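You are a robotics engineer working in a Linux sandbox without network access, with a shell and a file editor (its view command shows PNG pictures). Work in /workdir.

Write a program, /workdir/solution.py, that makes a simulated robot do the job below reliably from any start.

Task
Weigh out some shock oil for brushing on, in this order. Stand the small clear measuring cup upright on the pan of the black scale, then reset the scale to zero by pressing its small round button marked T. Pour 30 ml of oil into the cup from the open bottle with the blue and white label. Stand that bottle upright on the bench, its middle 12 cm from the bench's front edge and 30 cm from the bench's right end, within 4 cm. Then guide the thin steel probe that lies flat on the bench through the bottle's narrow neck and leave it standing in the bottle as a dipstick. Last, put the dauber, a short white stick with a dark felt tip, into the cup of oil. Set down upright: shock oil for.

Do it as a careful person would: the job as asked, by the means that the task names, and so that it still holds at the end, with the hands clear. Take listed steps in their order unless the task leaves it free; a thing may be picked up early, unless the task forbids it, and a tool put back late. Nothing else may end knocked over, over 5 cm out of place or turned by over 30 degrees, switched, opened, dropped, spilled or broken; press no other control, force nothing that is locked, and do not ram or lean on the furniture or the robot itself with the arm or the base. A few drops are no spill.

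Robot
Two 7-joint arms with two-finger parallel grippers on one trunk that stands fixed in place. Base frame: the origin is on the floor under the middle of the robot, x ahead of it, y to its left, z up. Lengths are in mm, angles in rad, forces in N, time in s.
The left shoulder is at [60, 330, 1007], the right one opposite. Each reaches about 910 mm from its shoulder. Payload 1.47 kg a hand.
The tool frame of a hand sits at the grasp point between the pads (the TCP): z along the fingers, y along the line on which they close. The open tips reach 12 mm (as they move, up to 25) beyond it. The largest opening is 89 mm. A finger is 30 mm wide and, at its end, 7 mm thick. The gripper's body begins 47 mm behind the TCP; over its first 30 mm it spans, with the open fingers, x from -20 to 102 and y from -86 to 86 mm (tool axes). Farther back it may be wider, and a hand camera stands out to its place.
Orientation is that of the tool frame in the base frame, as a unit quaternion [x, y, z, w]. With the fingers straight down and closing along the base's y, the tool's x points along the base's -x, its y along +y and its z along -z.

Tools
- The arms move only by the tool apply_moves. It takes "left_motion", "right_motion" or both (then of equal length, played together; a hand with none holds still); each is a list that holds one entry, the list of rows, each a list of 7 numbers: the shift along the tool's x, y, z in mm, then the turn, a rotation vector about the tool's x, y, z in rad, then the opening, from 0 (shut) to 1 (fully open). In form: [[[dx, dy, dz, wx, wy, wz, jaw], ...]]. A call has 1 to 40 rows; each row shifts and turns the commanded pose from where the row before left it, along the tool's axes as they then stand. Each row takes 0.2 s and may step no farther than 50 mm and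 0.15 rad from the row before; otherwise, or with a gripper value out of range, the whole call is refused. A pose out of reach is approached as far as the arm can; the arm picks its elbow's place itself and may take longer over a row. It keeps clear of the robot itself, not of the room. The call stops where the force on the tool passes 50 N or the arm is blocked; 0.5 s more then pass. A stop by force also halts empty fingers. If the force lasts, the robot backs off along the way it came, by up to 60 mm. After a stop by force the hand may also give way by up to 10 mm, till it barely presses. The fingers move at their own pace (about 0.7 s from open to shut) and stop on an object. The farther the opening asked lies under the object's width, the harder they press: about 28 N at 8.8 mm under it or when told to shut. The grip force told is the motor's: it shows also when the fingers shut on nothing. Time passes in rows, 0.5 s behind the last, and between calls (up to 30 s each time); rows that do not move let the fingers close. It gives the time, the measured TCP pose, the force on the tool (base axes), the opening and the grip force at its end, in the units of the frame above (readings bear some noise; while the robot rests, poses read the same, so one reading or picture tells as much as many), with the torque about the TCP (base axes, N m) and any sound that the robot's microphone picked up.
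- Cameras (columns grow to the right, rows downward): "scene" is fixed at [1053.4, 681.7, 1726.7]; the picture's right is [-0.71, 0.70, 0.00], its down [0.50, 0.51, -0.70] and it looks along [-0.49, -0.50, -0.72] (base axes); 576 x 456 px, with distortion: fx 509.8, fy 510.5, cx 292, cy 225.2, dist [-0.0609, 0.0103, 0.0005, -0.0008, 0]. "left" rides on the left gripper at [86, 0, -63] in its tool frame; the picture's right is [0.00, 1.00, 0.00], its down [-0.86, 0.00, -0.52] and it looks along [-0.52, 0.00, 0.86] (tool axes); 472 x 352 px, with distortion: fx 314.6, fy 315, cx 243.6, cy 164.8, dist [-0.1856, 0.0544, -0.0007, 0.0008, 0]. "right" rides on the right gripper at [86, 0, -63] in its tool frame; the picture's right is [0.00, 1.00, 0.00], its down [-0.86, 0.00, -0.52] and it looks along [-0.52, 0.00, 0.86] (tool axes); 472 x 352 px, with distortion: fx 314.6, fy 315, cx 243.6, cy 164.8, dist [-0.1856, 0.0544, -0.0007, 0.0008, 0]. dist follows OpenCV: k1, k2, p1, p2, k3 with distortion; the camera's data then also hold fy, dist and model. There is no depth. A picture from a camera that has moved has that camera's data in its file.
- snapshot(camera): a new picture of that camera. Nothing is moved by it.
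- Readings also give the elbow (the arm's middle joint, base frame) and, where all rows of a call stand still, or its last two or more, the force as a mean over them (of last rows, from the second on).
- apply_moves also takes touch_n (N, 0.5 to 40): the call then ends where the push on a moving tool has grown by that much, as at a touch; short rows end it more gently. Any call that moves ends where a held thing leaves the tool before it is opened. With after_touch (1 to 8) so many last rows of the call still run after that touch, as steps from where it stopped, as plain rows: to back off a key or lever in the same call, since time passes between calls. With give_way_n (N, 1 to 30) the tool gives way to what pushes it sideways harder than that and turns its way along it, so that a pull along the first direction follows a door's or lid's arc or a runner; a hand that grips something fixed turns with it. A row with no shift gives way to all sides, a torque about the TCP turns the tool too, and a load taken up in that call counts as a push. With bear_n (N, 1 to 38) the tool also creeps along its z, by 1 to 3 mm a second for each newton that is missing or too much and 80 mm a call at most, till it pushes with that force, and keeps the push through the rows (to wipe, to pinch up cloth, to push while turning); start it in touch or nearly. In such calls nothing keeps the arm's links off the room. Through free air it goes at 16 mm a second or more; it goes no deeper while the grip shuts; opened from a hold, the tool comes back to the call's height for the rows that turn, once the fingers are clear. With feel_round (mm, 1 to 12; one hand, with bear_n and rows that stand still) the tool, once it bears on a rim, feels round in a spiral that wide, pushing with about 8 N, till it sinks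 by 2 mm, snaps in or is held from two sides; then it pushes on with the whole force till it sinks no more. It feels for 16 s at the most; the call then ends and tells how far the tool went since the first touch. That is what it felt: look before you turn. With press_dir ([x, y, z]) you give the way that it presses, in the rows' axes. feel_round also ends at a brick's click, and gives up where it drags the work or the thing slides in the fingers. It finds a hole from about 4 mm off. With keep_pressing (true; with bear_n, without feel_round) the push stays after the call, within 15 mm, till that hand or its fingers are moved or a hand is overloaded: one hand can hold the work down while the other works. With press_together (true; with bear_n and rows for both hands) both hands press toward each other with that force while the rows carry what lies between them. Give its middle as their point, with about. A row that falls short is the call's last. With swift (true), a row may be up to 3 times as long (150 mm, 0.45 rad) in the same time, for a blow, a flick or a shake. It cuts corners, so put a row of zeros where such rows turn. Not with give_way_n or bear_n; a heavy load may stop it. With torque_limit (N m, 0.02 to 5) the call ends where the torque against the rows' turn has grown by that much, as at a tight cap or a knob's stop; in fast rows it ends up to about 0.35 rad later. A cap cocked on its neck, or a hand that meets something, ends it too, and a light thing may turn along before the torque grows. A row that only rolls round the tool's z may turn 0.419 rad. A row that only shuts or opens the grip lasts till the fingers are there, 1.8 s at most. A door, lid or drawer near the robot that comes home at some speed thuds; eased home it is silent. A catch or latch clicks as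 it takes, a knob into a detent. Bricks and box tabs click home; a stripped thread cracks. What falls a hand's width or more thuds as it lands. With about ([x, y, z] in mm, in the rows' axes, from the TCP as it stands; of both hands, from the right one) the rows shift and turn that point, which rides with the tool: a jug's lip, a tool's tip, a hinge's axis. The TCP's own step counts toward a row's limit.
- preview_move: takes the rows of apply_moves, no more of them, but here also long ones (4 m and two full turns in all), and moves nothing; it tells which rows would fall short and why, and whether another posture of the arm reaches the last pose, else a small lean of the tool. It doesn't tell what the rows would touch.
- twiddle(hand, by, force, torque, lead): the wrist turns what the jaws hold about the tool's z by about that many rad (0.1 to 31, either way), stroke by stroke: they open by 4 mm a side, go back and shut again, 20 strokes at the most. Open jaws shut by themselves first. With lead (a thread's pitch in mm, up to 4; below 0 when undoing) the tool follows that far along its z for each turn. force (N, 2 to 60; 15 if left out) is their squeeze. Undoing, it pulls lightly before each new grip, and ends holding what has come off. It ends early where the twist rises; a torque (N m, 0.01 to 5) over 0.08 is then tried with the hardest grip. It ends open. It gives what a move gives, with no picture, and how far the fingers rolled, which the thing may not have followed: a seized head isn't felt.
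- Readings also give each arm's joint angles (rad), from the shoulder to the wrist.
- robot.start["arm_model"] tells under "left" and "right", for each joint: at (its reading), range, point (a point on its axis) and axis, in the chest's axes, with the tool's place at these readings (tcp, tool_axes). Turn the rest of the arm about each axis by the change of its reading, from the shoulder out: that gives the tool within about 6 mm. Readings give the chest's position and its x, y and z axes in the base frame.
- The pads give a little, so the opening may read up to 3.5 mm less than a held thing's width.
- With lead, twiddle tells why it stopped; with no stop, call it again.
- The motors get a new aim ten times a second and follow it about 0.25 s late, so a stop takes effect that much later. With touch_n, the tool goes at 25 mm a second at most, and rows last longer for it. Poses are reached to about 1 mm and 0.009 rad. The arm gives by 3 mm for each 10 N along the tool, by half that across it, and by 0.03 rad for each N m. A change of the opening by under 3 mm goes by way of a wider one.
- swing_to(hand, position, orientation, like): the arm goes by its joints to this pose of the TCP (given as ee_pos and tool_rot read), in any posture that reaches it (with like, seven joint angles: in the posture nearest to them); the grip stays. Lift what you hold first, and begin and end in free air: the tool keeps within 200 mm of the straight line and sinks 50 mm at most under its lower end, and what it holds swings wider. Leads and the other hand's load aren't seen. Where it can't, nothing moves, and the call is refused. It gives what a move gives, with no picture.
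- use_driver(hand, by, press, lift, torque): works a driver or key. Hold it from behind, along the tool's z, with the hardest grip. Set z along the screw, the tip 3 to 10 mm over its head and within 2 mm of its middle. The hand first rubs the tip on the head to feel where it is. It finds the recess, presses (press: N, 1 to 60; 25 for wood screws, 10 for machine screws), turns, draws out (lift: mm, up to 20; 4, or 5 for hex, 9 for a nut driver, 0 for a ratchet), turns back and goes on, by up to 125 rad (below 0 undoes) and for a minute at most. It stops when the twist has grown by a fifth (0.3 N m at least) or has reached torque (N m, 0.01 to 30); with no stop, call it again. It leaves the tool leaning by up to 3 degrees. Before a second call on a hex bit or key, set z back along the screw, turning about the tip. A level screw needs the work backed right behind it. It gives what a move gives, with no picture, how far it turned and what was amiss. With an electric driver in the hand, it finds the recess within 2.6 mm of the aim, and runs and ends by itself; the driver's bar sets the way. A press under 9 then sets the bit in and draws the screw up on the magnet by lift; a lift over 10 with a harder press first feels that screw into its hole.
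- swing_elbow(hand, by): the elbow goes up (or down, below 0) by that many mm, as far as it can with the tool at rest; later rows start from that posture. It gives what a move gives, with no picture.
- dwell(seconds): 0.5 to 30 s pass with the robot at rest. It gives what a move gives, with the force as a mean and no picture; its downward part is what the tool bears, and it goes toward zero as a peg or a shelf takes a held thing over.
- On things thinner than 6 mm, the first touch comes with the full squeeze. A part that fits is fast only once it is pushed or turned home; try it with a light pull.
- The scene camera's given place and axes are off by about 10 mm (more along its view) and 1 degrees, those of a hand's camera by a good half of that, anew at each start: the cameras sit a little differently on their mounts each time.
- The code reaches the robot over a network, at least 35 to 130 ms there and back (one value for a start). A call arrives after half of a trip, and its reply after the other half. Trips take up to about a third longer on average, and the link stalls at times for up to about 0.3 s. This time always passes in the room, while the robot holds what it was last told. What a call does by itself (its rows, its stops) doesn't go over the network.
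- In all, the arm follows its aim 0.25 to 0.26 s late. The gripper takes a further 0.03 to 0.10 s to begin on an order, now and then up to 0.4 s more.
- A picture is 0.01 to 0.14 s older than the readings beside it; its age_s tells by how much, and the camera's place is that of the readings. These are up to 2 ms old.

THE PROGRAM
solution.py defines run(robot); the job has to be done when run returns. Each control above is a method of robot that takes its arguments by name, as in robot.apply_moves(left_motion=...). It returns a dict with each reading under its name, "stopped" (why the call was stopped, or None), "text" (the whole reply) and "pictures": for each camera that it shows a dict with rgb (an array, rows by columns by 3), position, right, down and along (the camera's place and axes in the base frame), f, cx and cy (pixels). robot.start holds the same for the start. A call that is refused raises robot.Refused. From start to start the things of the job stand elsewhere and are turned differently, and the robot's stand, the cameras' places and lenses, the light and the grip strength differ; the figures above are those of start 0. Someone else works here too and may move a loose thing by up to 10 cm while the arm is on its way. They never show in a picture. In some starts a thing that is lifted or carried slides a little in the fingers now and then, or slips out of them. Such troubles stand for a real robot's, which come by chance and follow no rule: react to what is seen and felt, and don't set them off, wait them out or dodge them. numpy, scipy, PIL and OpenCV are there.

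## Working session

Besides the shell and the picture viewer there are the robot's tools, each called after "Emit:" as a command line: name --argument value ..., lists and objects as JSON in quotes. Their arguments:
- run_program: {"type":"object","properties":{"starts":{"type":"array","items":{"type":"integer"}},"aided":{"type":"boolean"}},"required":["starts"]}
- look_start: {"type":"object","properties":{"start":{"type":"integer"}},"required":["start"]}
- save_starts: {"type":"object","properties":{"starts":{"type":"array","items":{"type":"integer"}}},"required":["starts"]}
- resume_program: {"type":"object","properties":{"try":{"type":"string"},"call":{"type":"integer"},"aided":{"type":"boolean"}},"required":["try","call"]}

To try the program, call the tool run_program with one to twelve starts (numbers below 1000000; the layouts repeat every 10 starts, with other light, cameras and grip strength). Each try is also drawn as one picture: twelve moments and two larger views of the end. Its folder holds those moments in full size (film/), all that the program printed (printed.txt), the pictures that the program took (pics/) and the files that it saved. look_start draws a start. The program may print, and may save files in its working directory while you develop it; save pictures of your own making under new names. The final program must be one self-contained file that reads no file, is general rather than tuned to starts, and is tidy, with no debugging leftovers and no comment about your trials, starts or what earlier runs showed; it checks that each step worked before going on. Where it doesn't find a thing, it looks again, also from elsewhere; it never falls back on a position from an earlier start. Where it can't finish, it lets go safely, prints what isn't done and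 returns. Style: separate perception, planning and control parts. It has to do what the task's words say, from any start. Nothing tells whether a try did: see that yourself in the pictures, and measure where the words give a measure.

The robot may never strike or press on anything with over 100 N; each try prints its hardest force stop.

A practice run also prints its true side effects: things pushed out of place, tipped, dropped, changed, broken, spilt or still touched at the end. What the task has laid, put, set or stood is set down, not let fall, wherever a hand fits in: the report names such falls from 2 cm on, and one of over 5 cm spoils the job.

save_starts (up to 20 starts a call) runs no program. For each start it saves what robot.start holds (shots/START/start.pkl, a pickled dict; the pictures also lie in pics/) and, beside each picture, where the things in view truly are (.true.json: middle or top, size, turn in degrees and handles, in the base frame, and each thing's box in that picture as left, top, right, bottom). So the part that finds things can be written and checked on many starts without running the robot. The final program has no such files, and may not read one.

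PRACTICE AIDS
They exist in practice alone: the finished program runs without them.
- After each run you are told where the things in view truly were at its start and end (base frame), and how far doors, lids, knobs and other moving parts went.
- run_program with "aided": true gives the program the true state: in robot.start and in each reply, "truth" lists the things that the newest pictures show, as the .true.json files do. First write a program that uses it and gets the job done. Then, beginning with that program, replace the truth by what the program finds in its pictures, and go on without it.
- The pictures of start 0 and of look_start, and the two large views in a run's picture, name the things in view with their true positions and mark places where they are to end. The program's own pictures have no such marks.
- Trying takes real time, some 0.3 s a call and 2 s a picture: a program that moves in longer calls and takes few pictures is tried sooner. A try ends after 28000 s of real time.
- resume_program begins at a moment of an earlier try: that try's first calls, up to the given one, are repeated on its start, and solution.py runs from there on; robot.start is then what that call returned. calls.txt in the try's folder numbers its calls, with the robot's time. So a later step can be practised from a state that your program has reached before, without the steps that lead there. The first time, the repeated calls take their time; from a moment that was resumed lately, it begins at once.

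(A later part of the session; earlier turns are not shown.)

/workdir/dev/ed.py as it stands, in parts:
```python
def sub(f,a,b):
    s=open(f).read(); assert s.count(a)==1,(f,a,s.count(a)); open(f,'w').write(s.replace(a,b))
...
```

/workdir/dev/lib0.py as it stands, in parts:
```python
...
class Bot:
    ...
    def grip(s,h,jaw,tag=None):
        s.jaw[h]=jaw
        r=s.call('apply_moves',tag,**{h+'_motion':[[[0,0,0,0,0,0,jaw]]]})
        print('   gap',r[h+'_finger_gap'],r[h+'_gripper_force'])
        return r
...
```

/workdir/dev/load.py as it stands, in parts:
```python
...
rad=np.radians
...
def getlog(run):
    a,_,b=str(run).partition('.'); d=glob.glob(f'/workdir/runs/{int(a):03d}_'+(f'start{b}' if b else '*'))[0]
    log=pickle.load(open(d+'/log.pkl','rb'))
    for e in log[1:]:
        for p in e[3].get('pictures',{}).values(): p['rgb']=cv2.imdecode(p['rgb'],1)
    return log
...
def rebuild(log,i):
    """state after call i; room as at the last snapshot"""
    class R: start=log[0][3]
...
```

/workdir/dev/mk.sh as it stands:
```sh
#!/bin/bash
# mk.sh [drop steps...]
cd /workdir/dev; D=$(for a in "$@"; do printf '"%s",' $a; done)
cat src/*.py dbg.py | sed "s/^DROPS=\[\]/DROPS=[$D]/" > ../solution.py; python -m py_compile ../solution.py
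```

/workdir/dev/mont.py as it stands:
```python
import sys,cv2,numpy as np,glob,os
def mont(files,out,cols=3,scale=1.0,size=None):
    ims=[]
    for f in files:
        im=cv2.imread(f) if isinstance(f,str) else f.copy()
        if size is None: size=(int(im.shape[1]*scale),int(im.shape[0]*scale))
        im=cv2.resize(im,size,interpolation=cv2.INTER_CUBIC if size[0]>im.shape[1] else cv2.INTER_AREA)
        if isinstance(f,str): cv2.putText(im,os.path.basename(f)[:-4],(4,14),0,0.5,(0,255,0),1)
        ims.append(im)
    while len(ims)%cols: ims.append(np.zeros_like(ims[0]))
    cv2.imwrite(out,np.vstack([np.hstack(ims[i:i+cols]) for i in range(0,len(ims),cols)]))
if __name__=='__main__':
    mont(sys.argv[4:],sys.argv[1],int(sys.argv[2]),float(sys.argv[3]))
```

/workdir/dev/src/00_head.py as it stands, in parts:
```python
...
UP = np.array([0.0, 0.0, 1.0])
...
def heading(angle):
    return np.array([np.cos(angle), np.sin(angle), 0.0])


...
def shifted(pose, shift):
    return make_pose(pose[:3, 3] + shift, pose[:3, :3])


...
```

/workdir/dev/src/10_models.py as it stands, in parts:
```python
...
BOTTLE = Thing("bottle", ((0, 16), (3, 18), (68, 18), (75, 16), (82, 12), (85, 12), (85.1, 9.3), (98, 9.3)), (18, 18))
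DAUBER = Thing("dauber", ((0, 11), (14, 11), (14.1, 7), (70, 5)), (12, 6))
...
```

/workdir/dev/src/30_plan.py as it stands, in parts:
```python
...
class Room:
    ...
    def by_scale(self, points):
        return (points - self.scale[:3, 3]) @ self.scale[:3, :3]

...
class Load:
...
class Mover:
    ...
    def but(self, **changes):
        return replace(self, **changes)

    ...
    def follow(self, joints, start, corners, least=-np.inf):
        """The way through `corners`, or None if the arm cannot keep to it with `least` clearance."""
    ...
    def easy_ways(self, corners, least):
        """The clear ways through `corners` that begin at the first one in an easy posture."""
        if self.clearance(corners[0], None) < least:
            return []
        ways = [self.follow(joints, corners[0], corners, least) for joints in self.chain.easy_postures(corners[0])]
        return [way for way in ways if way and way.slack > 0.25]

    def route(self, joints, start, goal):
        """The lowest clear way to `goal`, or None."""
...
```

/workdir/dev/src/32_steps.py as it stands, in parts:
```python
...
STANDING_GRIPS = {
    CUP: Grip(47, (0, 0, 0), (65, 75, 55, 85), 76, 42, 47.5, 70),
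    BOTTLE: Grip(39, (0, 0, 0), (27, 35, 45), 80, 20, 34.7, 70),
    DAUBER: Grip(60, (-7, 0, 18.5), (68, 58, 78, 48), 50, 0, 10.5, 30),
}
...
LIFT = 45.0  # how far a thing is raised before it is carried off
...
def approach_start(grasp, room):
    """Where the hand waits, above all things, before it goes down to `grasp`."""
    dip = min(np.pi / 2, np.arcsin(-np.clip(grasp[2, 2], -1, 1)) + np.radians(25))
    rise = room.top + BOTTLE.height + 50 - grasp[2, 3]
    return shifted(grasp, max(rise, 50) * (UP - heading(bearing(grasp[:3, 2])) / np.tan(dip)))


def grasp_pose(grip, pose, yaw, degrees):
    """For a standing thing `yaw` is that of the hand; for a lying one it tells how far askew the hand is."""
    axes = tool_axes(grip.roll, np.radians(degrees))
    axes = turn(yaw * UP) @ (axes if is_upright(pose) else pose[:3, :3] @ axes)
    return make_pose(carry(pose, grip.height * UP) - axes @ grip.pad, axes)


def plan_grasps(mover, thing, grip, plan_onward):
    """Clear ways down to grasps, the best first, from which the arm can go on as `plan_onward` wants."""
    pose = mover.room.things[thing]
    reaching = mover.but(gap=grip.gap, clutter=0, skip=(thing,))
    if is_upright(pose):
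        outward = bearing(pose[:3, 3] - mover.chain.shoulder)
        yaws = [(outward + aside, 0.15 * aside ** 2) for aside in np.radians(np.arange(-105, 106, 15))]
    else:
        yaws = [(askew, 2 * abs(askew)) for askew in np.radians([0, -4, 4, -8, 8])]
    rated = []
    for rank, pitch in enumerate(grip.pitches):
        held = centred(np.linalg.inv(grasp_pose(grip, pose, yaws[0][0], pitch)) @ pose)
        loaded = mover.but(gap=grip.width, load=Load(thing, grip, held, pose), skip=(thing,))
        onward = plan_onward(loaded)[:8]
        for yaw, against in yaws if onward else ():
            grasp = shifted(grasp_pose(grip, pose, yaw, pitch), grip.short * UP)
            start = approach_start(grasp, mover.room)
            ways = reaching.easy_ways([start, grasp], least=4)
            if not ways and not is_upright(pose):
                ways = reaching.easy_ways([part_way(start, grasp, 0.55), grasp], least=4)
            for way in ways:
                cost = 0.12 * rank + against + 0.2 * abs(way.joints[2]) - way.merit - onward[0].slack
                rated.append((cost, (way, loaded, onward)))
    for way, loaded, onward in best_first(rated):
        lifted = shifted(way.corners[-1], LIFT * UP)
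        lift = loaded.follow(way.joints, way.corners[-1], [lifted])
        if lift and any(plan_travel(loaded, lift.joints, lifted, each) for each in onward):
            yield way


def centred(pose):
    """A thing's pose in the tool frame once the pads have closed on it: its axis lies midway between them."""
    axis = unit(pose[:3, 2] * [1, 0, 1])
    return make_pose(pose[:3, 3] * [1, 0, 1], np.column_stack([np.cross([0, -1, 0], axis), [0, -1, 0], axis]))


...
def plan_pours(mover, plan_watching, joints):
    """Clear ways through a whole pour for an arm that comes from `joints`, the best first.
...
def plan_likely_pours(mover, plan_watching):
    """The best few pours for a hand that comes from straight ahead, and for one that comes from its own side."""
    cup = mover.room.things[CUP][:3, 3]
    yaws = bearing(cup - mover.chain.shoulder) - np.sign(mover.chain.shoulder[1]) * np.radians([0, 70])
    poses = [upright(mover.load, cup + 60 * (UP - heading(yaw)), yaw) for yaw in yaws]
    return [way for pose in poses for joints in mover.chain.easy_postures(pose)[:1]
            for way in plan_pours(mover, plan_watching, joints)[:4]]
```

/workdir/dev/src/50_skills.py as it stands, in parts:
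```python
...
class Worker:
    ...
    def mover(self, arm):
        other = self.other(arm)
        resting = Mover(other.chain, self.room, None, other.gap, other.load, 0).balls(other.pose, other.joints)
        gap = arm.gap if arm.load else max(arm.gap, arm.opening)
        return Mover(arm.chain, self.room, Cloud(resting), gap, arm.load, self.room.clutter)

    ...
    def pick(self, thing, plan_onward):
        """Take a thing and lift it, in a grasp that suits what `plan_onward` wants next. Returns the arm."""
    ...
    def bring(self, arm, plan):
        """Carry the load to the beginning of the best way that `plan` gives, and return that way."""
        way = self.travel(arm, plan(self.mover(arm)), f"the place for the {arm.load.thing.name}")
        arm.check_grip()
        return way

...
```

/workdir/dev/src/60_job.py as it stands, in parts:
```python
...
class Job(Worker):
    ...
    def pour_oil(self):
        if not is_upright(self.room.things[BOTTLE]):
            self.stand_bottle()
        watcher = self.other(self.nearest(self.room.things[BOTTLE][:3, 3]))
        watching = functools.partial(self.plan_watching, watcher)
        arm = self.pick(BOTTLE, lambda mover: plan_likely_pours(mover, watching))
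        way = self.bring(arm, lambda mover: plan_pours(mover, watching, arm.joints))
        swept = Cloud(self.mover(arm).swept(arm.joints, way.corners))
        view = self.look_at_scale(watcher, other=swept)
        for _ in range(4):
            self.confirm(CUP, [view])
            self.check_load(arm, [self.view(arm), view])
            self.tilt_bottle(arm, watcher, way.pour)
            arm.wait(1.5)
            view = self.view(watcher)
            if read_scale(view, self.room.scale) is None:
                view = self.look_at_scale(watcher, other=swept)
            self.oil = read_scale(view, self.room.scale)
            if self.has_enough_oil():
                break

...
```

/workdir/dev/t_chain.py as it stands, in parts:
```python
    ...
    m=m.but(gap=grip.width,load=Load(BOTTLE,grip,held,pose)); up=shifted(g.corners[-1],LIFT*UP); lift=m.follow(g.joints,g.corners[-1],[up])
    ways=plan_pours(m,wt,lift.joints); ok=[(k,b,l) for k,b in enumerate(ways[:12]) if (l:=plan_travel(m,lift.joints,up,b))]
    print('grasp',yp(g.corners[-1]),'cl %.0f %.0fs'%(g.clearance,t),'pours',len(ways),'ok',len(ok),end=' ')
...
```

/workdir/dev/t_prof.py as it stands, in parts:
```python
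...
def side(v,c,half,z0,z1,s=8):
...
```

```bash
cd /workdir/dev; export OMP_NUM_THREADS=1 OPENBLAS_NUM_THREADS=1
cat > t_j.py <<'E'
from load import *
for s in range(62,72):
    log=getlog(f'30.{s}'); I=[i for i,e in enumerate(log) if 'tilt_bottle' in (e[1] or '') and e[0]=='apply_moves']
    J=lambda i:np.array(log[i][3]['left_joint angles'])
    i0=max(i for i in range(I[0]) if log[i][0]=='apply_moves')
    print(s,J(i0),J(I[0]),J(I[-2]),J(I[-1]))
E
python t_j.py; cat /tmp/chain1 | tail -n +9
```

```text
62 [-0.77  1.45  1.52  1.68 -0.92  0.5  -0.61] [-0.46  0.83  1.13  1.67 -1.43  0.7  -0.3 ] [-0.2   0.72  0.97  1.65 -1.67  0.99 -0.28] [-0.77  1.45  1.52  1.68 -0.91  0.49 -0.63]
63 [-0.04  0.24  0.41  2.04  1.68  0.46 -2.1 ] [ 0.68  0.35 -0.18  1.78 -0.36  0.69 -0.47] [ 0.84  0.58 -0.24  1.43 -0.6   1.19 -0.45] [-0.08  0.24  0.46  2.04  1.67  0.45 -2.09]
64 [ 0.06  0.42  0.04  2.11 -0.84 -0.6   0.49] [-0.03  0.41  0.54  1.81 -1.11  0.73  0.21] [ 0.26  0.59  0.46  1.53 -1.22  1.29 -0.02] [ 0.19  0.42 -0.12  2.09 -0.89 -0.63  0.58]
65 [ 0.11  0.41 -0.01  2.1  -0.87 -0.59  0.53] [-0.05  0.42  0.58  1.8  -1.12  0.76  0.21] [ 0.25  0.61  0.5   1.51 -1.24  1.32 -0.02] [ 0.14  0.41 -0.05  2.08 -0.9  -0.59  0.58]
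66 [-0.54  0.88  1.12  1.77  0.43 -0.01 -1.32] [ 0.69  0.59 -0.34  1.58 -0.34  0.41 -0.55] [ 0.92  0.76 -0.55  1.38 -0.63  0.74 -0.47] [-0.5   0.82  1.06  1.75  0.57  0.05 -1.4 ]
67 [ 0.14  0.48  0.07  1.7   1.42  0.81 -1.99] [ 0.8   0.54 -0.45  1.6   0.13  0.61 -1.08] [ 1.04  0.73 -0.67  1.39 -0.27  0.9  -0.88] [ 0.07  0.49  0.16  1.71  1.41  0.79 -2.  ]
68 [ 0.51  1.12 -1.06  1.16 -1.05 -1.21  1.48] [ 1.    1.23 -1.54  1.33 -1.43 -0.81  1.28] [ 1.12  1.46 -1.77  1.23 -1.75 -0.69  1.46] [ 0.51  1.13 -1.07  1.16 -1.03 -1.22  1.48]
69 [-0.01  0.41  0.13  2.13 -0.79 -0.58  0.42] [ 0.12  0.38  0.36  1.82 -1.03  0.68  0.18] [ 0.37  0.57  0.31  1.54 -1.15  1.24 -0.04] [ 0.07  0.41  0.04  2.11 -0.84 -0.59  0.49]
70 [ 0.    0.36  0.21  2.22 -0.77 -0.59  0.37] [ 0.4   0.29  0.14  1.93 -0.97  0.58  0.18] [ 0.6   0.48  0.14  1.64 -1.07  1.16 -0.02] [-0.11  0.35  0.35  2.24 -0.72 -0.56  0.29]
71 [-0.2   0.44  0.37  2.13 -0.72 -0.52  0.29] [ 0.3   0.37  0.15  1.82 -0.94  0.63  0.13] [ 0.5   0.56  0.12  1.53 -1.06  1.16 -0.07] [-0.22  0.43  0.39  2.14 -0.69 -0.51  0.26]
```

```bash
cd /workdir/dev; export OMP_NUM_THREADS=1 OPENBLAS_NUM_THREADS=1
cat > t_ng.py <<'E'
from load import *
rng=np.random.default_rng(1)
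for run,N in (('30.70',3),('30.71',1)):
  log=getlog(run); i=next(i for i,e in enumerate(log) if 'pour_oil/pick' in (e[1] or ''))
  for n in range(N):
    w=rebuild(log,i-1); arm=w.arms[0]; watcher=w.arms[1]; grip=STANDING_GRIPS[BOTTLE]; arm.opening=grip.gap; slide=0; R=w.room
    d=np.array([*rng.uniform(-20,20,2),0]); R.scale=shifted(R.scale,d); R.bench=shifted(R.bench,d); R.things={t:shifted(p,d) for t,p in R.things.items()}
    while True:
        q=shifted(R.things[BOTTLE],rng.uniform(0,100)*heading(rng.uniform(0,7))); l=R.by_scale(q[:3,3])
        if l[1]>115 and -20<l[0]<250 and np.linalg.norm((q-R.things[DAUBER])[:2,3])>70: break
    R.things[BOTTLE]=q; slide=rng.uniform(-2,8)
print({t.name:p[:3,3] for t,p in R.things.items()},R.scale[:3,3])
wt=functools.partial(w.plan_watching,watcher); plan=lambda m:plan_likely_pours(m,wt)
m=w.mover(arm); pose=R.things[BOTTLE]; reaching=m.but(gap=grip.gap,clutter=0,skip=(BOTTLE,))
for pitch in grip.pitches:
    held=centred(np.linalg.inv(grasp_pose(grip,pose,0,pitch))@pose); loaded=m.but(gap=grip.width,load=Load(BOTTLE,grip,held,pose),skip=(BOTTLE,))
    on=plan(loaded); print(pitch,len(on)); 
    for o in on: print('    ',o.first_joints)
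    for yaw in range(-105,106,15):
        g=grasp_pose(grip,pose,rad(yaw),pitch); ws=reaching.easy_ways([approach_start(g,R),g],4)
        for way in ws:
            up=shifted(g,LIFT*UP); lift=loaded.follow(way.joints,g,[up])
            print('  ',yaw,way.joints,round(way.clearance),[ (r:=loaded.route(lift.joints,up,o.corners[0])) and round(np.abs(r.joints-o.first_joints).max(),2) for o in on], len(plan_pours(loaded,wt,lift.joints)))
E
python t_ng.py
```

```text
{'bottle': array([650.26, 323.1 , 860.1 ]), 'dauber': array([600.85, 390.64, 860.1 ]), 'probe': array([ 696.43, -285.76,  863.1 ]), 'cup': array([685.28,  35.14, 878.1 ])} [582.13  35.15 878.1 ]
27 8
     [-0.01  0.42  0.18  2.16 -0.72 -0.58  0.35]
     [-0.07  0.48  0.23  2.06 -0.79 -0.54  0.39]
     [-0.09  0.51  0.26  2.01 -0.81 -0.51  0.4 ]
     [-0.04  0.45  0.2   2.11 -0.76 -0.56  0.37]
     [-0.09  0.7   0.23  1.4   1.09  1.11 -1.94]
     [-0.07  0.74  0.23  1.34  1.08  1.11 -1.91]
     [-0.09  0.58  0.25  1.59  1.21  0.95 -1.97]
     [-0.08  0.62  0.24  1.53  1.19  0.95 -1.95]
   30 [-1.76 -1.07  1.73  2.36 -0.4  -0.31  1.54] 19 [np.float64(2.08), np.float64(2.11), np.float64(2.12), np.float64(2.09), np.float64(1.87), np.float64(1.81), np.float64(2.09), np.float64(2.01)] 13
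   45 [ 0.35  0.33 -0.11  2.11 -1.62  0.85  2.33] 19 [None, None, np.float64(2.06), None, None, None, None, None] 0
   60 [ 0.47  0.45 -0.17  1.94 -1.31  1.05  2.27] 19 [None, np.float64(2.17), np.float64(2.04), None, None, None, None, None] 0
   75 [ 0.52  0.6  -0.2   1.71 -1.06  1.26  2.23] 19 [None, np.float64(2.15), np.float64(2.02), None, None, None, None, None] 0
   90 [ 0.51  0.78 -0.21  1.4  -0.86  1.51  2.21] 19 [None, np.float64(2.13), np.float64(1.99), None, None, None, None, None] 0
35 8
     [-0.9   1.2   1.41  1.86 -0.94  0.38 -0.37]
     [-0.86  1.33  1.49  1.74 -0.85  0.57 -0.61]
     [-0.86  1.01  1.27  1.91 -0.97  0.19 -0.14]
     [-0.79  1.41  1.55  1.58 -0.77  0.76 -0.81]
     [-0.04  0.68  0.2   1.37  0.95  1.08 -1.82]
     [-0.02  0.72  0.2   1.31  0.94  1.08 -1.79]
     [-0.03  0.56  0.2   1.56  1.05  0.91 -1.82]
     [-0.02  0.6   0.2   1.5   1.03  0.92 -1.8 ]
   30 [ 0.11  0.24 -0.    2.16 -1.78  0.51  2.21] 18 [np.float64(2.26), np.float64(2.45), np.float64(2.02), None, None, None, None, None] 0
   45 [ 0.29  0.3  -0.09  2.09 -1.46  0.74  2.15] 18 [np.float64(2.22), np.float64(2.46), np.float64(1.97), None, None, None, None, None] 0
   60 [ 0.41  0.41 -0.14  1.94 -1.19  0.96  2.14] 18 [np.float64(2.19), np.float64(2.47), np.float64(1.93), None, None, None, None, None] 0
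   75 [ 0.46  0.54 -0.17  1.72 -0.97  1.19  2.15] 18 [np.float64(2.15), np.float64(2.47), np.float64(1.88), None, None, None, None, None] 1
   90 [ 0.46  0.71 -0.18  1.45 -0.79  1.43  2.17] 18 [np.float64(2.12), np.float64(2.47), np.float64(2.26), None, None, None, None, None] 2
45 8
     [-0.33  0.91  0.84  1.22  0.14  0.95 -1.34]
     [-0.36  0.83  0.84  1.36  0.17  0.78 -1.25]
     [-0.42  0.84  0.88  1.36  0.17  0.91 -1.37]
     [-0.29  0.94  0.83  1.15  0.12  0.97 -1.32]
     [ 0.05  0.71  0.15  1.25  0.76  1.08 -1.64]
     [ 0.06  0.6   0.14  1.44  0.82  0.92 -1.6 ]
     [ 0.03  0.67  0.15  1.32  0.77  1.07 -1.66]
     [ 0.06  0.75  0.15  1.18  0.75  1.09 -1.61]
   30 [ 0.09  0.24 -0.03  2.14 -1.39  0.4   1.82] 16 [np.float64(0.71), np.float64(0.77), np.float64(0.76), np.float64(0.69), np.float64(1.34), np.float64(1.43), np.float64(1.36), np.float64(1.32)] 15
   45 [ 0.23  0.29 -0.09  2.06 -1.18  0.64  1.88] 17 [np.float64(0.68), np.float64(0.74), np.float64(0.73), np.float64(0.66), np.float64(1.31), np.float64(1.4), np.float64(1.33), np.float64(1.29)] 15
   60 [ 0.33  0.37 -0.12  1.92 -1.    0.87  1.95] 17 [np.float64(0.66), np.float64(0.72), np.float64(0.71), np.float64(0.64), np.float64(1.29), np.float64(1.38), np.float64(1.31), np.float64(1.27)] 15
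   75 [ 0.38  0.49 -0.14  1.73 -0.83  1.1   2.03] 17 [np.float64(0.65), np.float64(0.71), np.float64(0.7), np.float64(0.63), np.float64(1.28), np.float64(1.36), np.float64(1.3), np.float64(1.26)] 15
   90 [ 0.39  0.63 -0.14  1.5  -0.69  1.33  2.11] 17 [np.float64(0.65), np.float64(0.7), np.float64(0.7), np.float64(0.63), np.float64(1.28), np.float64(1.36), np.float64(1.29), np.float64(1.26)] 15
   105 [ 0.36  0.8  -0.14  1.2  -0.57  1.58  2.2 ] 17 [None, None, None, None, None, None, None, None] 7
```

```bash
cd /workdir/dev; export OMP_NUM_THREADS=1 OPENBLAS_NUM_THREADS=1; cat ed.py; tail -n +9 /tmp/chain1
python - <<'E'
import re
p='src/32_steps.py'; s=open(p).read()
s=s.replace('''    """The best few pours for a hand that comes from straight ahead, and for one that comes from its own side."""''','''    """The best few pours for a hand that comes from straight ahead, and for one that comes from either side."""''')
s=s.replace("np.radians([0, 70])","np.radians([0, 70, -60])").replace("plan_pours(mover, plan_watching, joints)[:4]]","plan_pours(mover, plan_watching, joints)[:3]]").replace("plan_onward(loaded)[:8]","plan_onward(loaded)[:9]")
open(p,'w').write(s)
E
python t_ng.py | grep -v '^     \['
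```

```text
def sub(f,a,b):
    s=open(f).read(); assert s.count(a)==1,(f,a,s.count(a)); open(f,'w').write(s.replace(a,b))
def between(f,a,b,new):
    s=open(f).read(); i=s.index(a); j=s.index(b,i) if b else len(s); open(f,'w').write(s[:i]+new+s[j:])
30.62 [693.  13.] [774. 259.] slide 6 grasp (24, 35) cl 18 32s pours 0 ok 0 NO POUR
30.63 [640.  -3.] [671. 310.] slide 6 grasp (-32, 27) cl 19 23s pours 18 ok 12 #0 [ -88. -123.] cl 11 slack 1.0 looks 33 setdowns 6 [0.15 1.16 1.14]
30.63 [647.   8.] [654. 245.] slide -0 grasp (-53, 45) cl 17 29s pours 15 ok 12 #0 [ -87. -132.] cl 13 slack 1.0 looks 18 setdowns 8 [0.17 0.77 1.05]
30.63 [623.  11.] [700. 247.] slide 3 grasp (8, 27) cl 19 21s pours 15 ok 12 #0 [-40. -75.] cl 13 slack 1.0 looks 11 setdowns 5 [ 0.37 -0.66 -0.61]
30.64 [677.  33.] [688. 189.] slide 6 grasp (-13, 27) cl 19 29s pours 6 ok 6 #0 [-36. -71.] cl 11 slack 1.0 looks 7 setdowns 6 [ 0.28 -0.71 -0.56]
{'bottle': array([650.26, 323.1 , 860.1 ]), 'dauber': array([600.85, 390.64, 860.1 ]), 'probe': array([ 696.43, -285.76,  863.1 ]), 'cup': array([685.28,  35.14, 878.1 ])} [582.13  35.15 878.1 ]
27 6
   30 [-1.76 -1.07  1.73  2.36 -0.4  -0.31  1.54] 19 [np.float64(2.08), np.float64(2.11), np.float64(2.12), np.float64(1.87), np.float64(1.81), np.float64(2.09)] 13
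   45 [ 0.35  0.33 -0.11  2.11 -1.62  0.85  2.33] 19 [None, None, np.float64(2.06), None, None, None] 0
   60 [ 0.47  0.45 -0.17  1.94 -1.31  1.05  2.27] 19 [None, np.float64(2.17), np.float64(2.04), None, None, None] 0
   75 [ 0.52  0.6  -0.2   1.71 -1.06  1.26  2.23] 19 [None, np.float64(2.15), np.float64(2.02), None, None, None] 0
   90 [ 0.51  0.78 -0.21  1.4  -0.86  1.51  2.21] 19 [None, np.float64(2.13), np.float64(1.99), None, None, None] 0
35 9
   30 [ 0.11  0.24 -0.    2.16 -1.78  0.51  2.21] 18 [np.float64(2.26), np.float64(2.45), np.float64(2.02), None, None, None, np.float64(0.63), np.float64(0.44), np.float64(3.6)] 0
   45 [ 0.29  0.3  -0.09  2.09 -1.46  0.74  2.15] 18 [np.float64(2.22), np.float64(2.46), np.float64(1.97), None, None, None, np.float64(0.56), np.float64(0.39), np.float64(0.54)] 0
   60 [ 0.41  0.41 -0.14  1.94 -1.19  0.96  2.14] 18 [np.float64(2.19), np.float64(2.47), np.float64(1.93), None, None, None, np.float64(0.5), np.float64(0.35), np.float64(0.56)] 0
   75 [ 0.46  0.54 -0.17  1.72 -0.97  1.19  2.15] 18 [np.float64(2.15), np.float64(2.47), np.float64(1.88), None, None, None, np.float64(0.44), np.float64(0.31), np.float64(0.49)] 1
   90 [ 0.46  0.71 -0.18  1.45 -0.79  1.43  2.17] 18 [np.float64(2.12), np.float64(2.47), np.float64(2.26), None, None, None, np.float64(0.38), np.float64(0.26), np.float64(0.43)] 2
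45 9
   30 [ 0.09  0.24 -0.03  2.14 -1.39  0.4   1.82] 16 [np.float64(0.71), np.float64(0.77), np.float64(0.76), np.float64(1.34), np.float64(1.43), np.float64(1.36), np.float64(0.21), np.float64(0.22), np.float64(0.23)] 15
   45 [ 0.23  0.29 -0.09  2.06 -1.18  0.64  1.88] 17 [np.float64(0.68), np.float64(0.74), np.float64(0.73), np.float64(1.31), np.float64(1.4), np.float64(1.33), np.float64(0.18), np.float64(0.19), np.float64(0.2)] 15
   60 [ 0.33  0.37 -0.12  1.92 -1.    0.87  1.95] 17 [np.float64(0.66), np.float64(0.72), np.float64(0.71), np.float64(1.29), np.float64(1.38), np.float64(1.31), np.float64(0.16), np.float64(0.17), np.float64(0.17)] 15
   75 [ 0.38  0.49 -0.14  1.73 -0.83  1.1   2.03] 17 [np.float64(0.65), np.float64(0.71), np.float64(0.7), np.float64(1.28), np.float64(1.36), np.float64(1.3), np.float64(0.15), np.float64(0.16), np.float64(0.16)] 15
   90 [ 0.39  0.63 -0.14  1.5  -0.69  1.33  2.11] 17 [np.float64(0.65), np.float64(0.7), np.float64(0.7), np.float64(1.28), np.float64(1.36), np.float64(1.29), np.float64(0.14), np.float64(0.15), np.float64(0.16)] 15
   105 [ 0.36  0.8  -0.14  1.2  -0.57  1.58  2.2 ] 17 [None, None, None, None, None, None, None, None, None] 7
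```

```bash
cd /workdir/dev; export OMP_NUM_THREADS=1 OPENBLAS_NUM_THREADS=1; tail -n +14 /tmp/chain1; pkill -f t_chain.py
python - <<'E'
from ed import *
sub('src/60_job.py','''        arm = self.pick(BOTTLE, lambda mover: plan_likely_pours(mover, watching))
        way = self.bring(arm, lambda mover: plan_pours(mover, watching, arm.joints))
''','''        likely_pours = functools.partial(plan_likely_pours, plan_watching=watching)
        arm = self.pick(BOTTLE, likely_pours)
        way = self.bring(arm, lambda mover: plan_pours(mover, watching, arm.joints) or likely_pours(mover))
''')
sub('t_chain.py','ways=plan_pours(m,wt,lift.joints);','ways=plan_pours(m,wt,lift.joints) or plan_likely_pours(m,wt);')
E
./mk.sh
```

```text
30.64 [677.  42.] [719. 220.] slide 8 grasp (-10, 27) cl 19 29s pours 3 ok 3 #0 [-35. -70.] cl 10 slack 1.0 looks 8 setdowns 6 [ 0.32 -0.69 -0.55]
30.64 [672.  52.] [575. 285.] slide 4 grasp (10, 27) cl 19 23s pours 14 ok 12 #0 [-34. -69.] cl 13 slack 1.0 looks 8 setdowns 5 [ 0.26 -0.7  -0.59]
30.65 [666.  54.] [780. 224.] slide 0 grasp (-8, 27) cl 19 22s pours 35 ok 12 #0 [-35. -90.] cl 13 slack 1.0 looks 5 setdowns 8 [ 0.41 -0.69 -0.54]
30.65 [698.  30.] [830. 295.] slide 2 grasp (-3, 27) cl 19 26s pours 34 ok 12 #0 [-43. -78.] cl 14 slack 1.0 looks 8 setdowns 8 [ 0.83 -0.91 -0.33]
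```

Emit:
run_program --starts '[3021,6054,11109,8076,2010,4032]' --aided true

```text
start 3021: the program ran to its end; ended at 409 s after 284 calls; force stops 0; side effects: none; picture: runs/033_start3021/film.png
truly, at the start (base frame, mm): measuring cup middle [724.0, 264.0, 885.0], turned 153.0 degrees; kitchen scale pan top [688.0, 50.0, 878.0], turned -90.0 degrees; kitchen scale tare button middle [584.0, -5.0, 879.0], slid to -0.0 (shut 0.0, open 2.0); shock oil bottle middle [646.0, 298.0, 909.0], turned 146.0 degrees; bench front top [655.0, 150.0, 860.0], turned -90.0 degrees; steel probe middle [625.0, -270.0, 863.0], turned -90.0 degrees; shock oil top [646.0, 298.0, 864.0], turned 146.0 degrees; felt dauber middle [603.0, 405.0, 895.0], turned 143.0 degrees; kitchen scale middle [670.0, 50.0, 869.0], turned -90.0 degrees
truly, at the end (base frame, mm): measuring cup middle [688.0, 49.0, 903.0], turned 119.0 degrees; kitchen scale pan top [688.0, 50.0, 878.0], turned -90.0 degrees; kitchen scale tare button middle [584.0, -5.0, 879.0], slid to -0.0 (shut 0.0, open 2.0); shock oil bottle middle [647.0, -146.0, 909.0], turned 95.0 degrees; bench front top [655.0, 150.0, 860.0], turned -90.0 degrees; steel probe middle [648.0, -149.0, 938.0], turned -165.0 degrees; shock oil top [647.0, -146.0, 864.0], turned 95.0 degrees; felt dauber middle [688.0, 49.0, 917.0], turned 112.0 degrees
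truly, parts that move: kitchen scale tare button slides from 0 (shut) to 2 (open) mm: -0 at the start, -0 to 1.4 on the way, -0 at the end; steering wheel of the transmitter turns from 0 (shut) to 35 (open) degrees: -0 at the start, -0 to -0 on the way, -0 at the end; transmitter switch slides from 0 (shut) to 8 (open) mm: 0 at the start, 0 to 0 on the way, 0 at the end; battery hatch turns from 0 (shut) to 150 (open) degrees: -0 at the start, -0 to -0 on the way, -0 at the end; throttle trigger slides from 0 (shut) to 12 (open) mm: -0 at the start, -0 to -0 on the way, -0 at the end
  [229] JUMP steel probe [ 1. -8.  0.] stand_probe_in_bottle/pick/tak hand 50
Done, with 29 g of oil in the cup.
t 409 calls 285

start 6054: the program ran to its end; ended at 501 s after 334 calls; force stops 0; side effects: none; picture: runs/033_start6054/film.png
truly, at the start (base frame, mm): measuring cup middle [603.0, 223.0, 885.0], turned 36.0 degrees; kitchen scale pan top [688.0, 50.0, 878.0], turned -90.0 degrees; kitchen scale tare button middle [584.0, -5.0, 879.0], slid to -0.0 (shut 0.0, open 2.0); shock oil bottle middle [677.0, 269.0, 909.0], turned 146.0 degrees; bench front top [655.0, 150.0, 860.0], turned -90.0 degrees; steel probe middle [625.0, -270.0, 863.0], turned -90.0 degrees; shock oil top [677.0, 269.0, 864.0], turned 146.0 degrees; felt dauber middle [568.0, 552.0, 895.0], turned -104.0 degrees; kitchen scale middle [670.0, 50.0, 869.0], turned -90.0 degrees
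truly, at the end (base frame, mm): measuring cup middle [687.0, 50.0, 903.0], turned 24.0 degrees; kitchen scale pan top [688.0, 50.0, 878.0], turned -90.0 degrees; kitchen scale tare button middle [584.0, -5.0, 879.0], slid to -0.0 (shut 0.0, open 2.0); shock oil bottle middle [642.0, -148.0, 909.0], turned 125.0 degrees; bench front top [655.0, 150.0, 860.0], turned -90.0 degrees; steel probe middle [641.0, -150.0, 938.0], turned -171.0 degrees; shock oil top [642.0, -148.0, 864.0], turned 125.0 degrees; felt dauber middle [685.0, 48.0, 917.0], turned -153.0 degrees
truly, parts that move: kitchen scale tare button slides from 0 (shut) to 2 (open) mm: -0 at the start, -0 to 2 on the way, -0 at the end; steering wheel of the transmitter turns from 0 (shut) to 35 (open) degrees: -0 at the start, -0 to -0 on the way, -0 at the end; transmitter switch slides from 0 (shut) to 8 (open) mm: 0 at the start, 0 to 0 on the way, 0 at the end; battery hatch turns from 0 (shut) to 150 (open) degrees: -0 at the start, -0 to -0 on the way, -0 at the end; throttle trigger slides from 0 (shut) to 12 (open) mm: -0 at the start, -0 to -0 on the way, -0 at the end
  [99] reset_scale/look_at_scale/look/view: Mishap: this step did not work: reset scale.
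Done, with 29 g of oil in the cup.
t 501 calls 335

start 11109: the program ran to its end; ended at 430 s after 284 calls; force stops 0; side effects: none; picture: runs/033_start11109/film.png
truly, at the start (base frame, mm): measuring cup middle [747.0, 197.0, 885.0], turned -125.0 degrees; kitchen scale pan top [688.0, 50.0, 878.0], turned -90.0 degrees; kitchen scale tare button middle [584.0, -5.0, 879.0], slid to -0.0 (shut 0.0, open 2.0); shock oil bottle middle [676.0, 268.0, 909.0], turned 74.0 degrees; bench front top [655.0, 150.0, 860.0], turned -90.0 degrees; steel probe middle [625.0, -270.0, 863.0], turned -90.0 degrees; shock oil top [676.0, 268.0, 864.0], turned 74.0 degrees; felt dauber middle [561.0, 164.0, 895.0], turned 117.0 degrees
truly, at the end (base frame, mm): measuring cup middle [688.0, 49.0, 903.0], turned -138.0 degrees; kitchen scale pan top [688.0, 50.0, 878.0], turned -90.0 degrees; kitchen scale tare button middle [584.0, -5.0, 879.0], slid to -0.0 (shut 0.0, open 2.0); shock oil bottle middle [646.0, -151.0, 909.0], turned 40.0 degrees; bench front top [655.0, 150.0, 860.0], turned -90.0 degrees; steel probe middle [644.0, -149.0, 938.0], turned -173.0 degrees; shock oil top [646.0, -151.0, 864.0], turned 40.0 degrees; felt dauber middle [685.0, 47.0, 917.0], turned 112.0 degrees
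truly, parts that move: kitchen scale tare button slides from 0 (shut) to 2 (open) mm: -0 at the start, -0 to 1.5 on the way, -0 at the end; steering wheel of the transmitter turns from 0 (shut) to 35 (open) degrees: -0 at the start, -0 to -0 on the way, -0 at the end; transmitter switch slides from 0 (shut) to 8 (open) mm: 0 at the start, 0 to 0 on the way, 0 at the end; battery hatch turns from 0 (shut) to 150 (open) degrees: -0 at the start, -0 to -0 on the way, -0 at the end; throttle trigger slides from 0 (shut) to 12 (open) mm: -0 at the start, -0 to -0 on the way, -0 at the end
  [225] JUMP steel probe [ 0. -9.  1.] stand_probe_in_bottle/pick/tak hand 54
Done, with 29 g of oil in the cup.
t 430 calls 285

start 8076: the program ran to its end; ended at 418 s after 281 calls; force stops 0; side effects: none; picture: runs/033_start8076/film.png
truly, at the start (base frame, mm): measuring cup middle [690.0, 164.0, 885.0], turned 130.0 degrees; kitchen scale pan top [738.0, 0.0, 878.0], turned -90.0 degrees; kitchen scale tare button middle [634.0, -55.0, 879.0], slid to -0.0 (shut 0.0, open 2.0); shock oil bottle middle [810.0, 238.0, 909.0], turned -121.0 degrees; bench front top [705.0, 100.0, 860.0], turned -90.0 degrees; steel probe middle [675.0, -320.0, 863.0], turned -90.0 degrees; shock oil top [810.0, 238.0, 864.0], turned -121.0 degrees; felt dauber middle [693.0, 438.0, 895.0], turned -104.0 degrees
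truly, at the end (base frame, mm): measuring cup middle [738.0, -1.0, 903.0], turned 119.0 degrees; kitchen scale pan top [738.0, 0.0, 878.0], turned -90.0 degrees; kitchen scale tare button middle [634.0, -55.0, 879.0], slid to -0.0 (shut 0.0, open 2.0); shock oil bottle middle [697.0, -199.0, 909.0], turned -148.0 degrees; bench front top [705.0, 100.0, 860.0], turned -90.0 degrees; steel probe middle [700.0, -200.0, 938.0], turned -162.0 degrees; shock oil top [697.0, -199.0, 864.0], turned -148.0 degrees; felt dauber middle [739.0, -1.0, 917.0], turned -139.0 degrees
truly, parts that move: kitchen scale tare button slides from 0 (shut) to 2 (open) mm: -0 at the start, -0 to 1.4 on the way, -0 at the end; steering wheel of the transmitter turns from 0 (shut) to 35 (open) degrees: -0 at the start, -0 to -0 on the way, -0 at the end; transmitter switch slides from 0 (shut) to 8 (open) mm: 0 at the start, 0 to 0 on the way, 0 at the end; battery hatch turns from 0 (shut) to 150 (open) degrees: -0 at the start, -0 to -0 on the way, -0 at the end; throttle trigger slides from 0 (shut) to 12 (open) mm: -0 at the start, -0 to -0 on the way, -0 at the end
Done, with 29 g of oil in the cup.
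t 418 calls 282

start 2010: the program ran to its end; ended at 423 s after 291 calls; force stops 0; side effects: none; picture: runs/033_start2010/film.png
truly, at the start (base frame, mm): measuring cup middle [692.0, 233.0, 885.0], turned 98.0 degrees; kitchen scale pan top [638.0, 0.0, 878.0], turned -90.0 degrees; kitchen scale tare button middle [534.0, -55.0, 879.0], slid to -0.0 (shut 0.0, open 2.0); shock oil bottle middle [581.0, 236.0, 909.0], turned -122.0 degrees; bench front top [605.0, 100.0, 860.0], turned -90.0 degrees; steel probe middle [575.0, -320.0, 863.0], turned -90.0 degrees; shock oil top [581.0, 236.0, 864.0], turned -122.0 degrees; felt dauber middle [492.0, 402.0, 895.0], turned -155.0 degrees; kitchen scale middle [620.0, 0.0, 869.0], turned -90.0 degrees
truly, at the end (base frame, mm): measuring cup middle [640.0, 0.0, 903.0], turned 92.0 degrees; kitchen scale pan top [638.0, 0.0, 878.0], turned -90.0 degrees; kitchen scale tare button middle [534.0, -55.0, 879.0], slid to -0.0 (shut 0.0, open 2.0); shock oil bottle middle [598.0, -198.0, 909.0], turned -173.0 degrees; bench front top [605.0, 100.0, 860.0], turned -90.0 degrees; steel probe middle [599.0, -195.0, 938.0], turned -172.0 degrees; shock oil top [598.0, -198.0, 864.0], turned -173.0 degrees; felt dauber middle [641.0, 2.0, 917.0], turned 166.0 degrees; pinion gear middle [747.0, 389.0, 865.0], turned -40.0 degrees; pinion gear middle [763.0, 428.0, 865.0], turned -90.0 degrees; oil bottle cap middle [770.0, 330.0, 867.0], turned -90.0 degrees; steering wheel of the transmitter middle [811.0, -218.0, 1016.0], turned to -0.0 degrees (shut 0.0, open 35.0); sponge middle [770.0, -253.0, 876.0]; pinion gear middle [786.0, 378.0, 865.0], turned 10.0 degrees
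truly, parts that move: kitchen scale tare button slides from 0 (shut) to 2 (open) mm: -0 at the start, -0 to 1.4 on the way, -0 at the end; steering wheel of the transmitter turns from 0 (shut) to 35 (open) degrees: -0 at the start, -0 to -0 on the way, -0 at the end; transmitter switch slides from 0 (shut) to 8 (open) mm: 0 at the start, 0 to 0 on the way, 0 at the end; battery hatch turns from 0 (shut) to 150 (open) degrees: -0 at the start, -0 to -0 on the way, -0 at the end; throttle trigger slides from 0 (shut) to 12 (open) mm: -0 at the start, -0 to -0 on the way, -0 at the end
  [77] err load cup [ 0.1 -1.4 -6.3] 5
  [78] slide cup 7
Done, with 29 g of oil in the cup.
t 423 calls 292

start 4032: the program ran to its end; ended at 409 s after 275 calls; force stops 0; side effects: none; picture: runs/033_start4032/film.png
truly, at the start (base frame, mm): measuring cup middle [662.0, 175.0, 885.0], turned 145.0 degrees; kitchen scale pan top [688.0, 0.0, 878.0], turned -90.0 degrees; kitchen scale tare button middle [584.0, -55.0, 879.0], slid to -0.0 (shut 0.0, open 2.0); shock oil bottle middle [783.0, 186.0, 909.0], turned 147.0 degrees; bench front top [655.0, 100.0, 860.0], turned -90.0 degrees; steel probe middle [625.0, -320.0, 863.0], turned -90.0 degrees; shock oil top [783.0, 186.0, 864.0], turned 147.0 degrees; felt dauber middle [724.0, 343.0, 895.0], turned -67.0 degrees; kitchen scale middle [670.0, 0.0, 869.0], turned -90.0 degrees
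truly, at the end (base frame, mm): measuring cup middle [687.0, 1.0, 903.0], turned 131.0 degrees; kitchen scale pan top [688.0, 0.0, 878.0], turned -90.0 degrees; kitchen scale tare button middle [584.0, -55.0, 879.0], slid to -0.0 (shut 0.0, open 2.0); shock oil bottle middle [646.0, -198.0, 909.0], turned 123.0 degrees; bench front top [655.0, 100.0, 860.0], turned -90.0 degrees; steel probe middle [643.0, -200.0, 938.0], turned -170.0 degrees; shock oil top [646.0, -198.0, 864.0], turned 123.0 degrees; felt dauber middle [688.0, 2.0, 917.0], turned -96.0 degrees
truly, parts that move: kitchen scale tare button slides from 0 (shut) to 2 (open) mm: -0 at the start, -0 to 1.4 on the way, -0 at the end; steering wheel of the transmitter turns from 0 (shut) to 35 (open) degrees: -0 at the start, -0 to -0 on the way, -0 at the end; transmitter switch slides from 0 (shut) to 8 (open) mm: 0 at the start, 0 to 0 on the way, 0 at the end; battery hatch turns from 0 (shut) to 150 (open) degrees: -0 at the start, -0 to -0 on the way, -0 at the end; throttle trigger slides from 0 (shut) to 12 (open) mm: -0 at the start, -0 to -0 on the way, -0 at the end
Done, with 30 g of oil in the cup.
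t 409 calls 276
```

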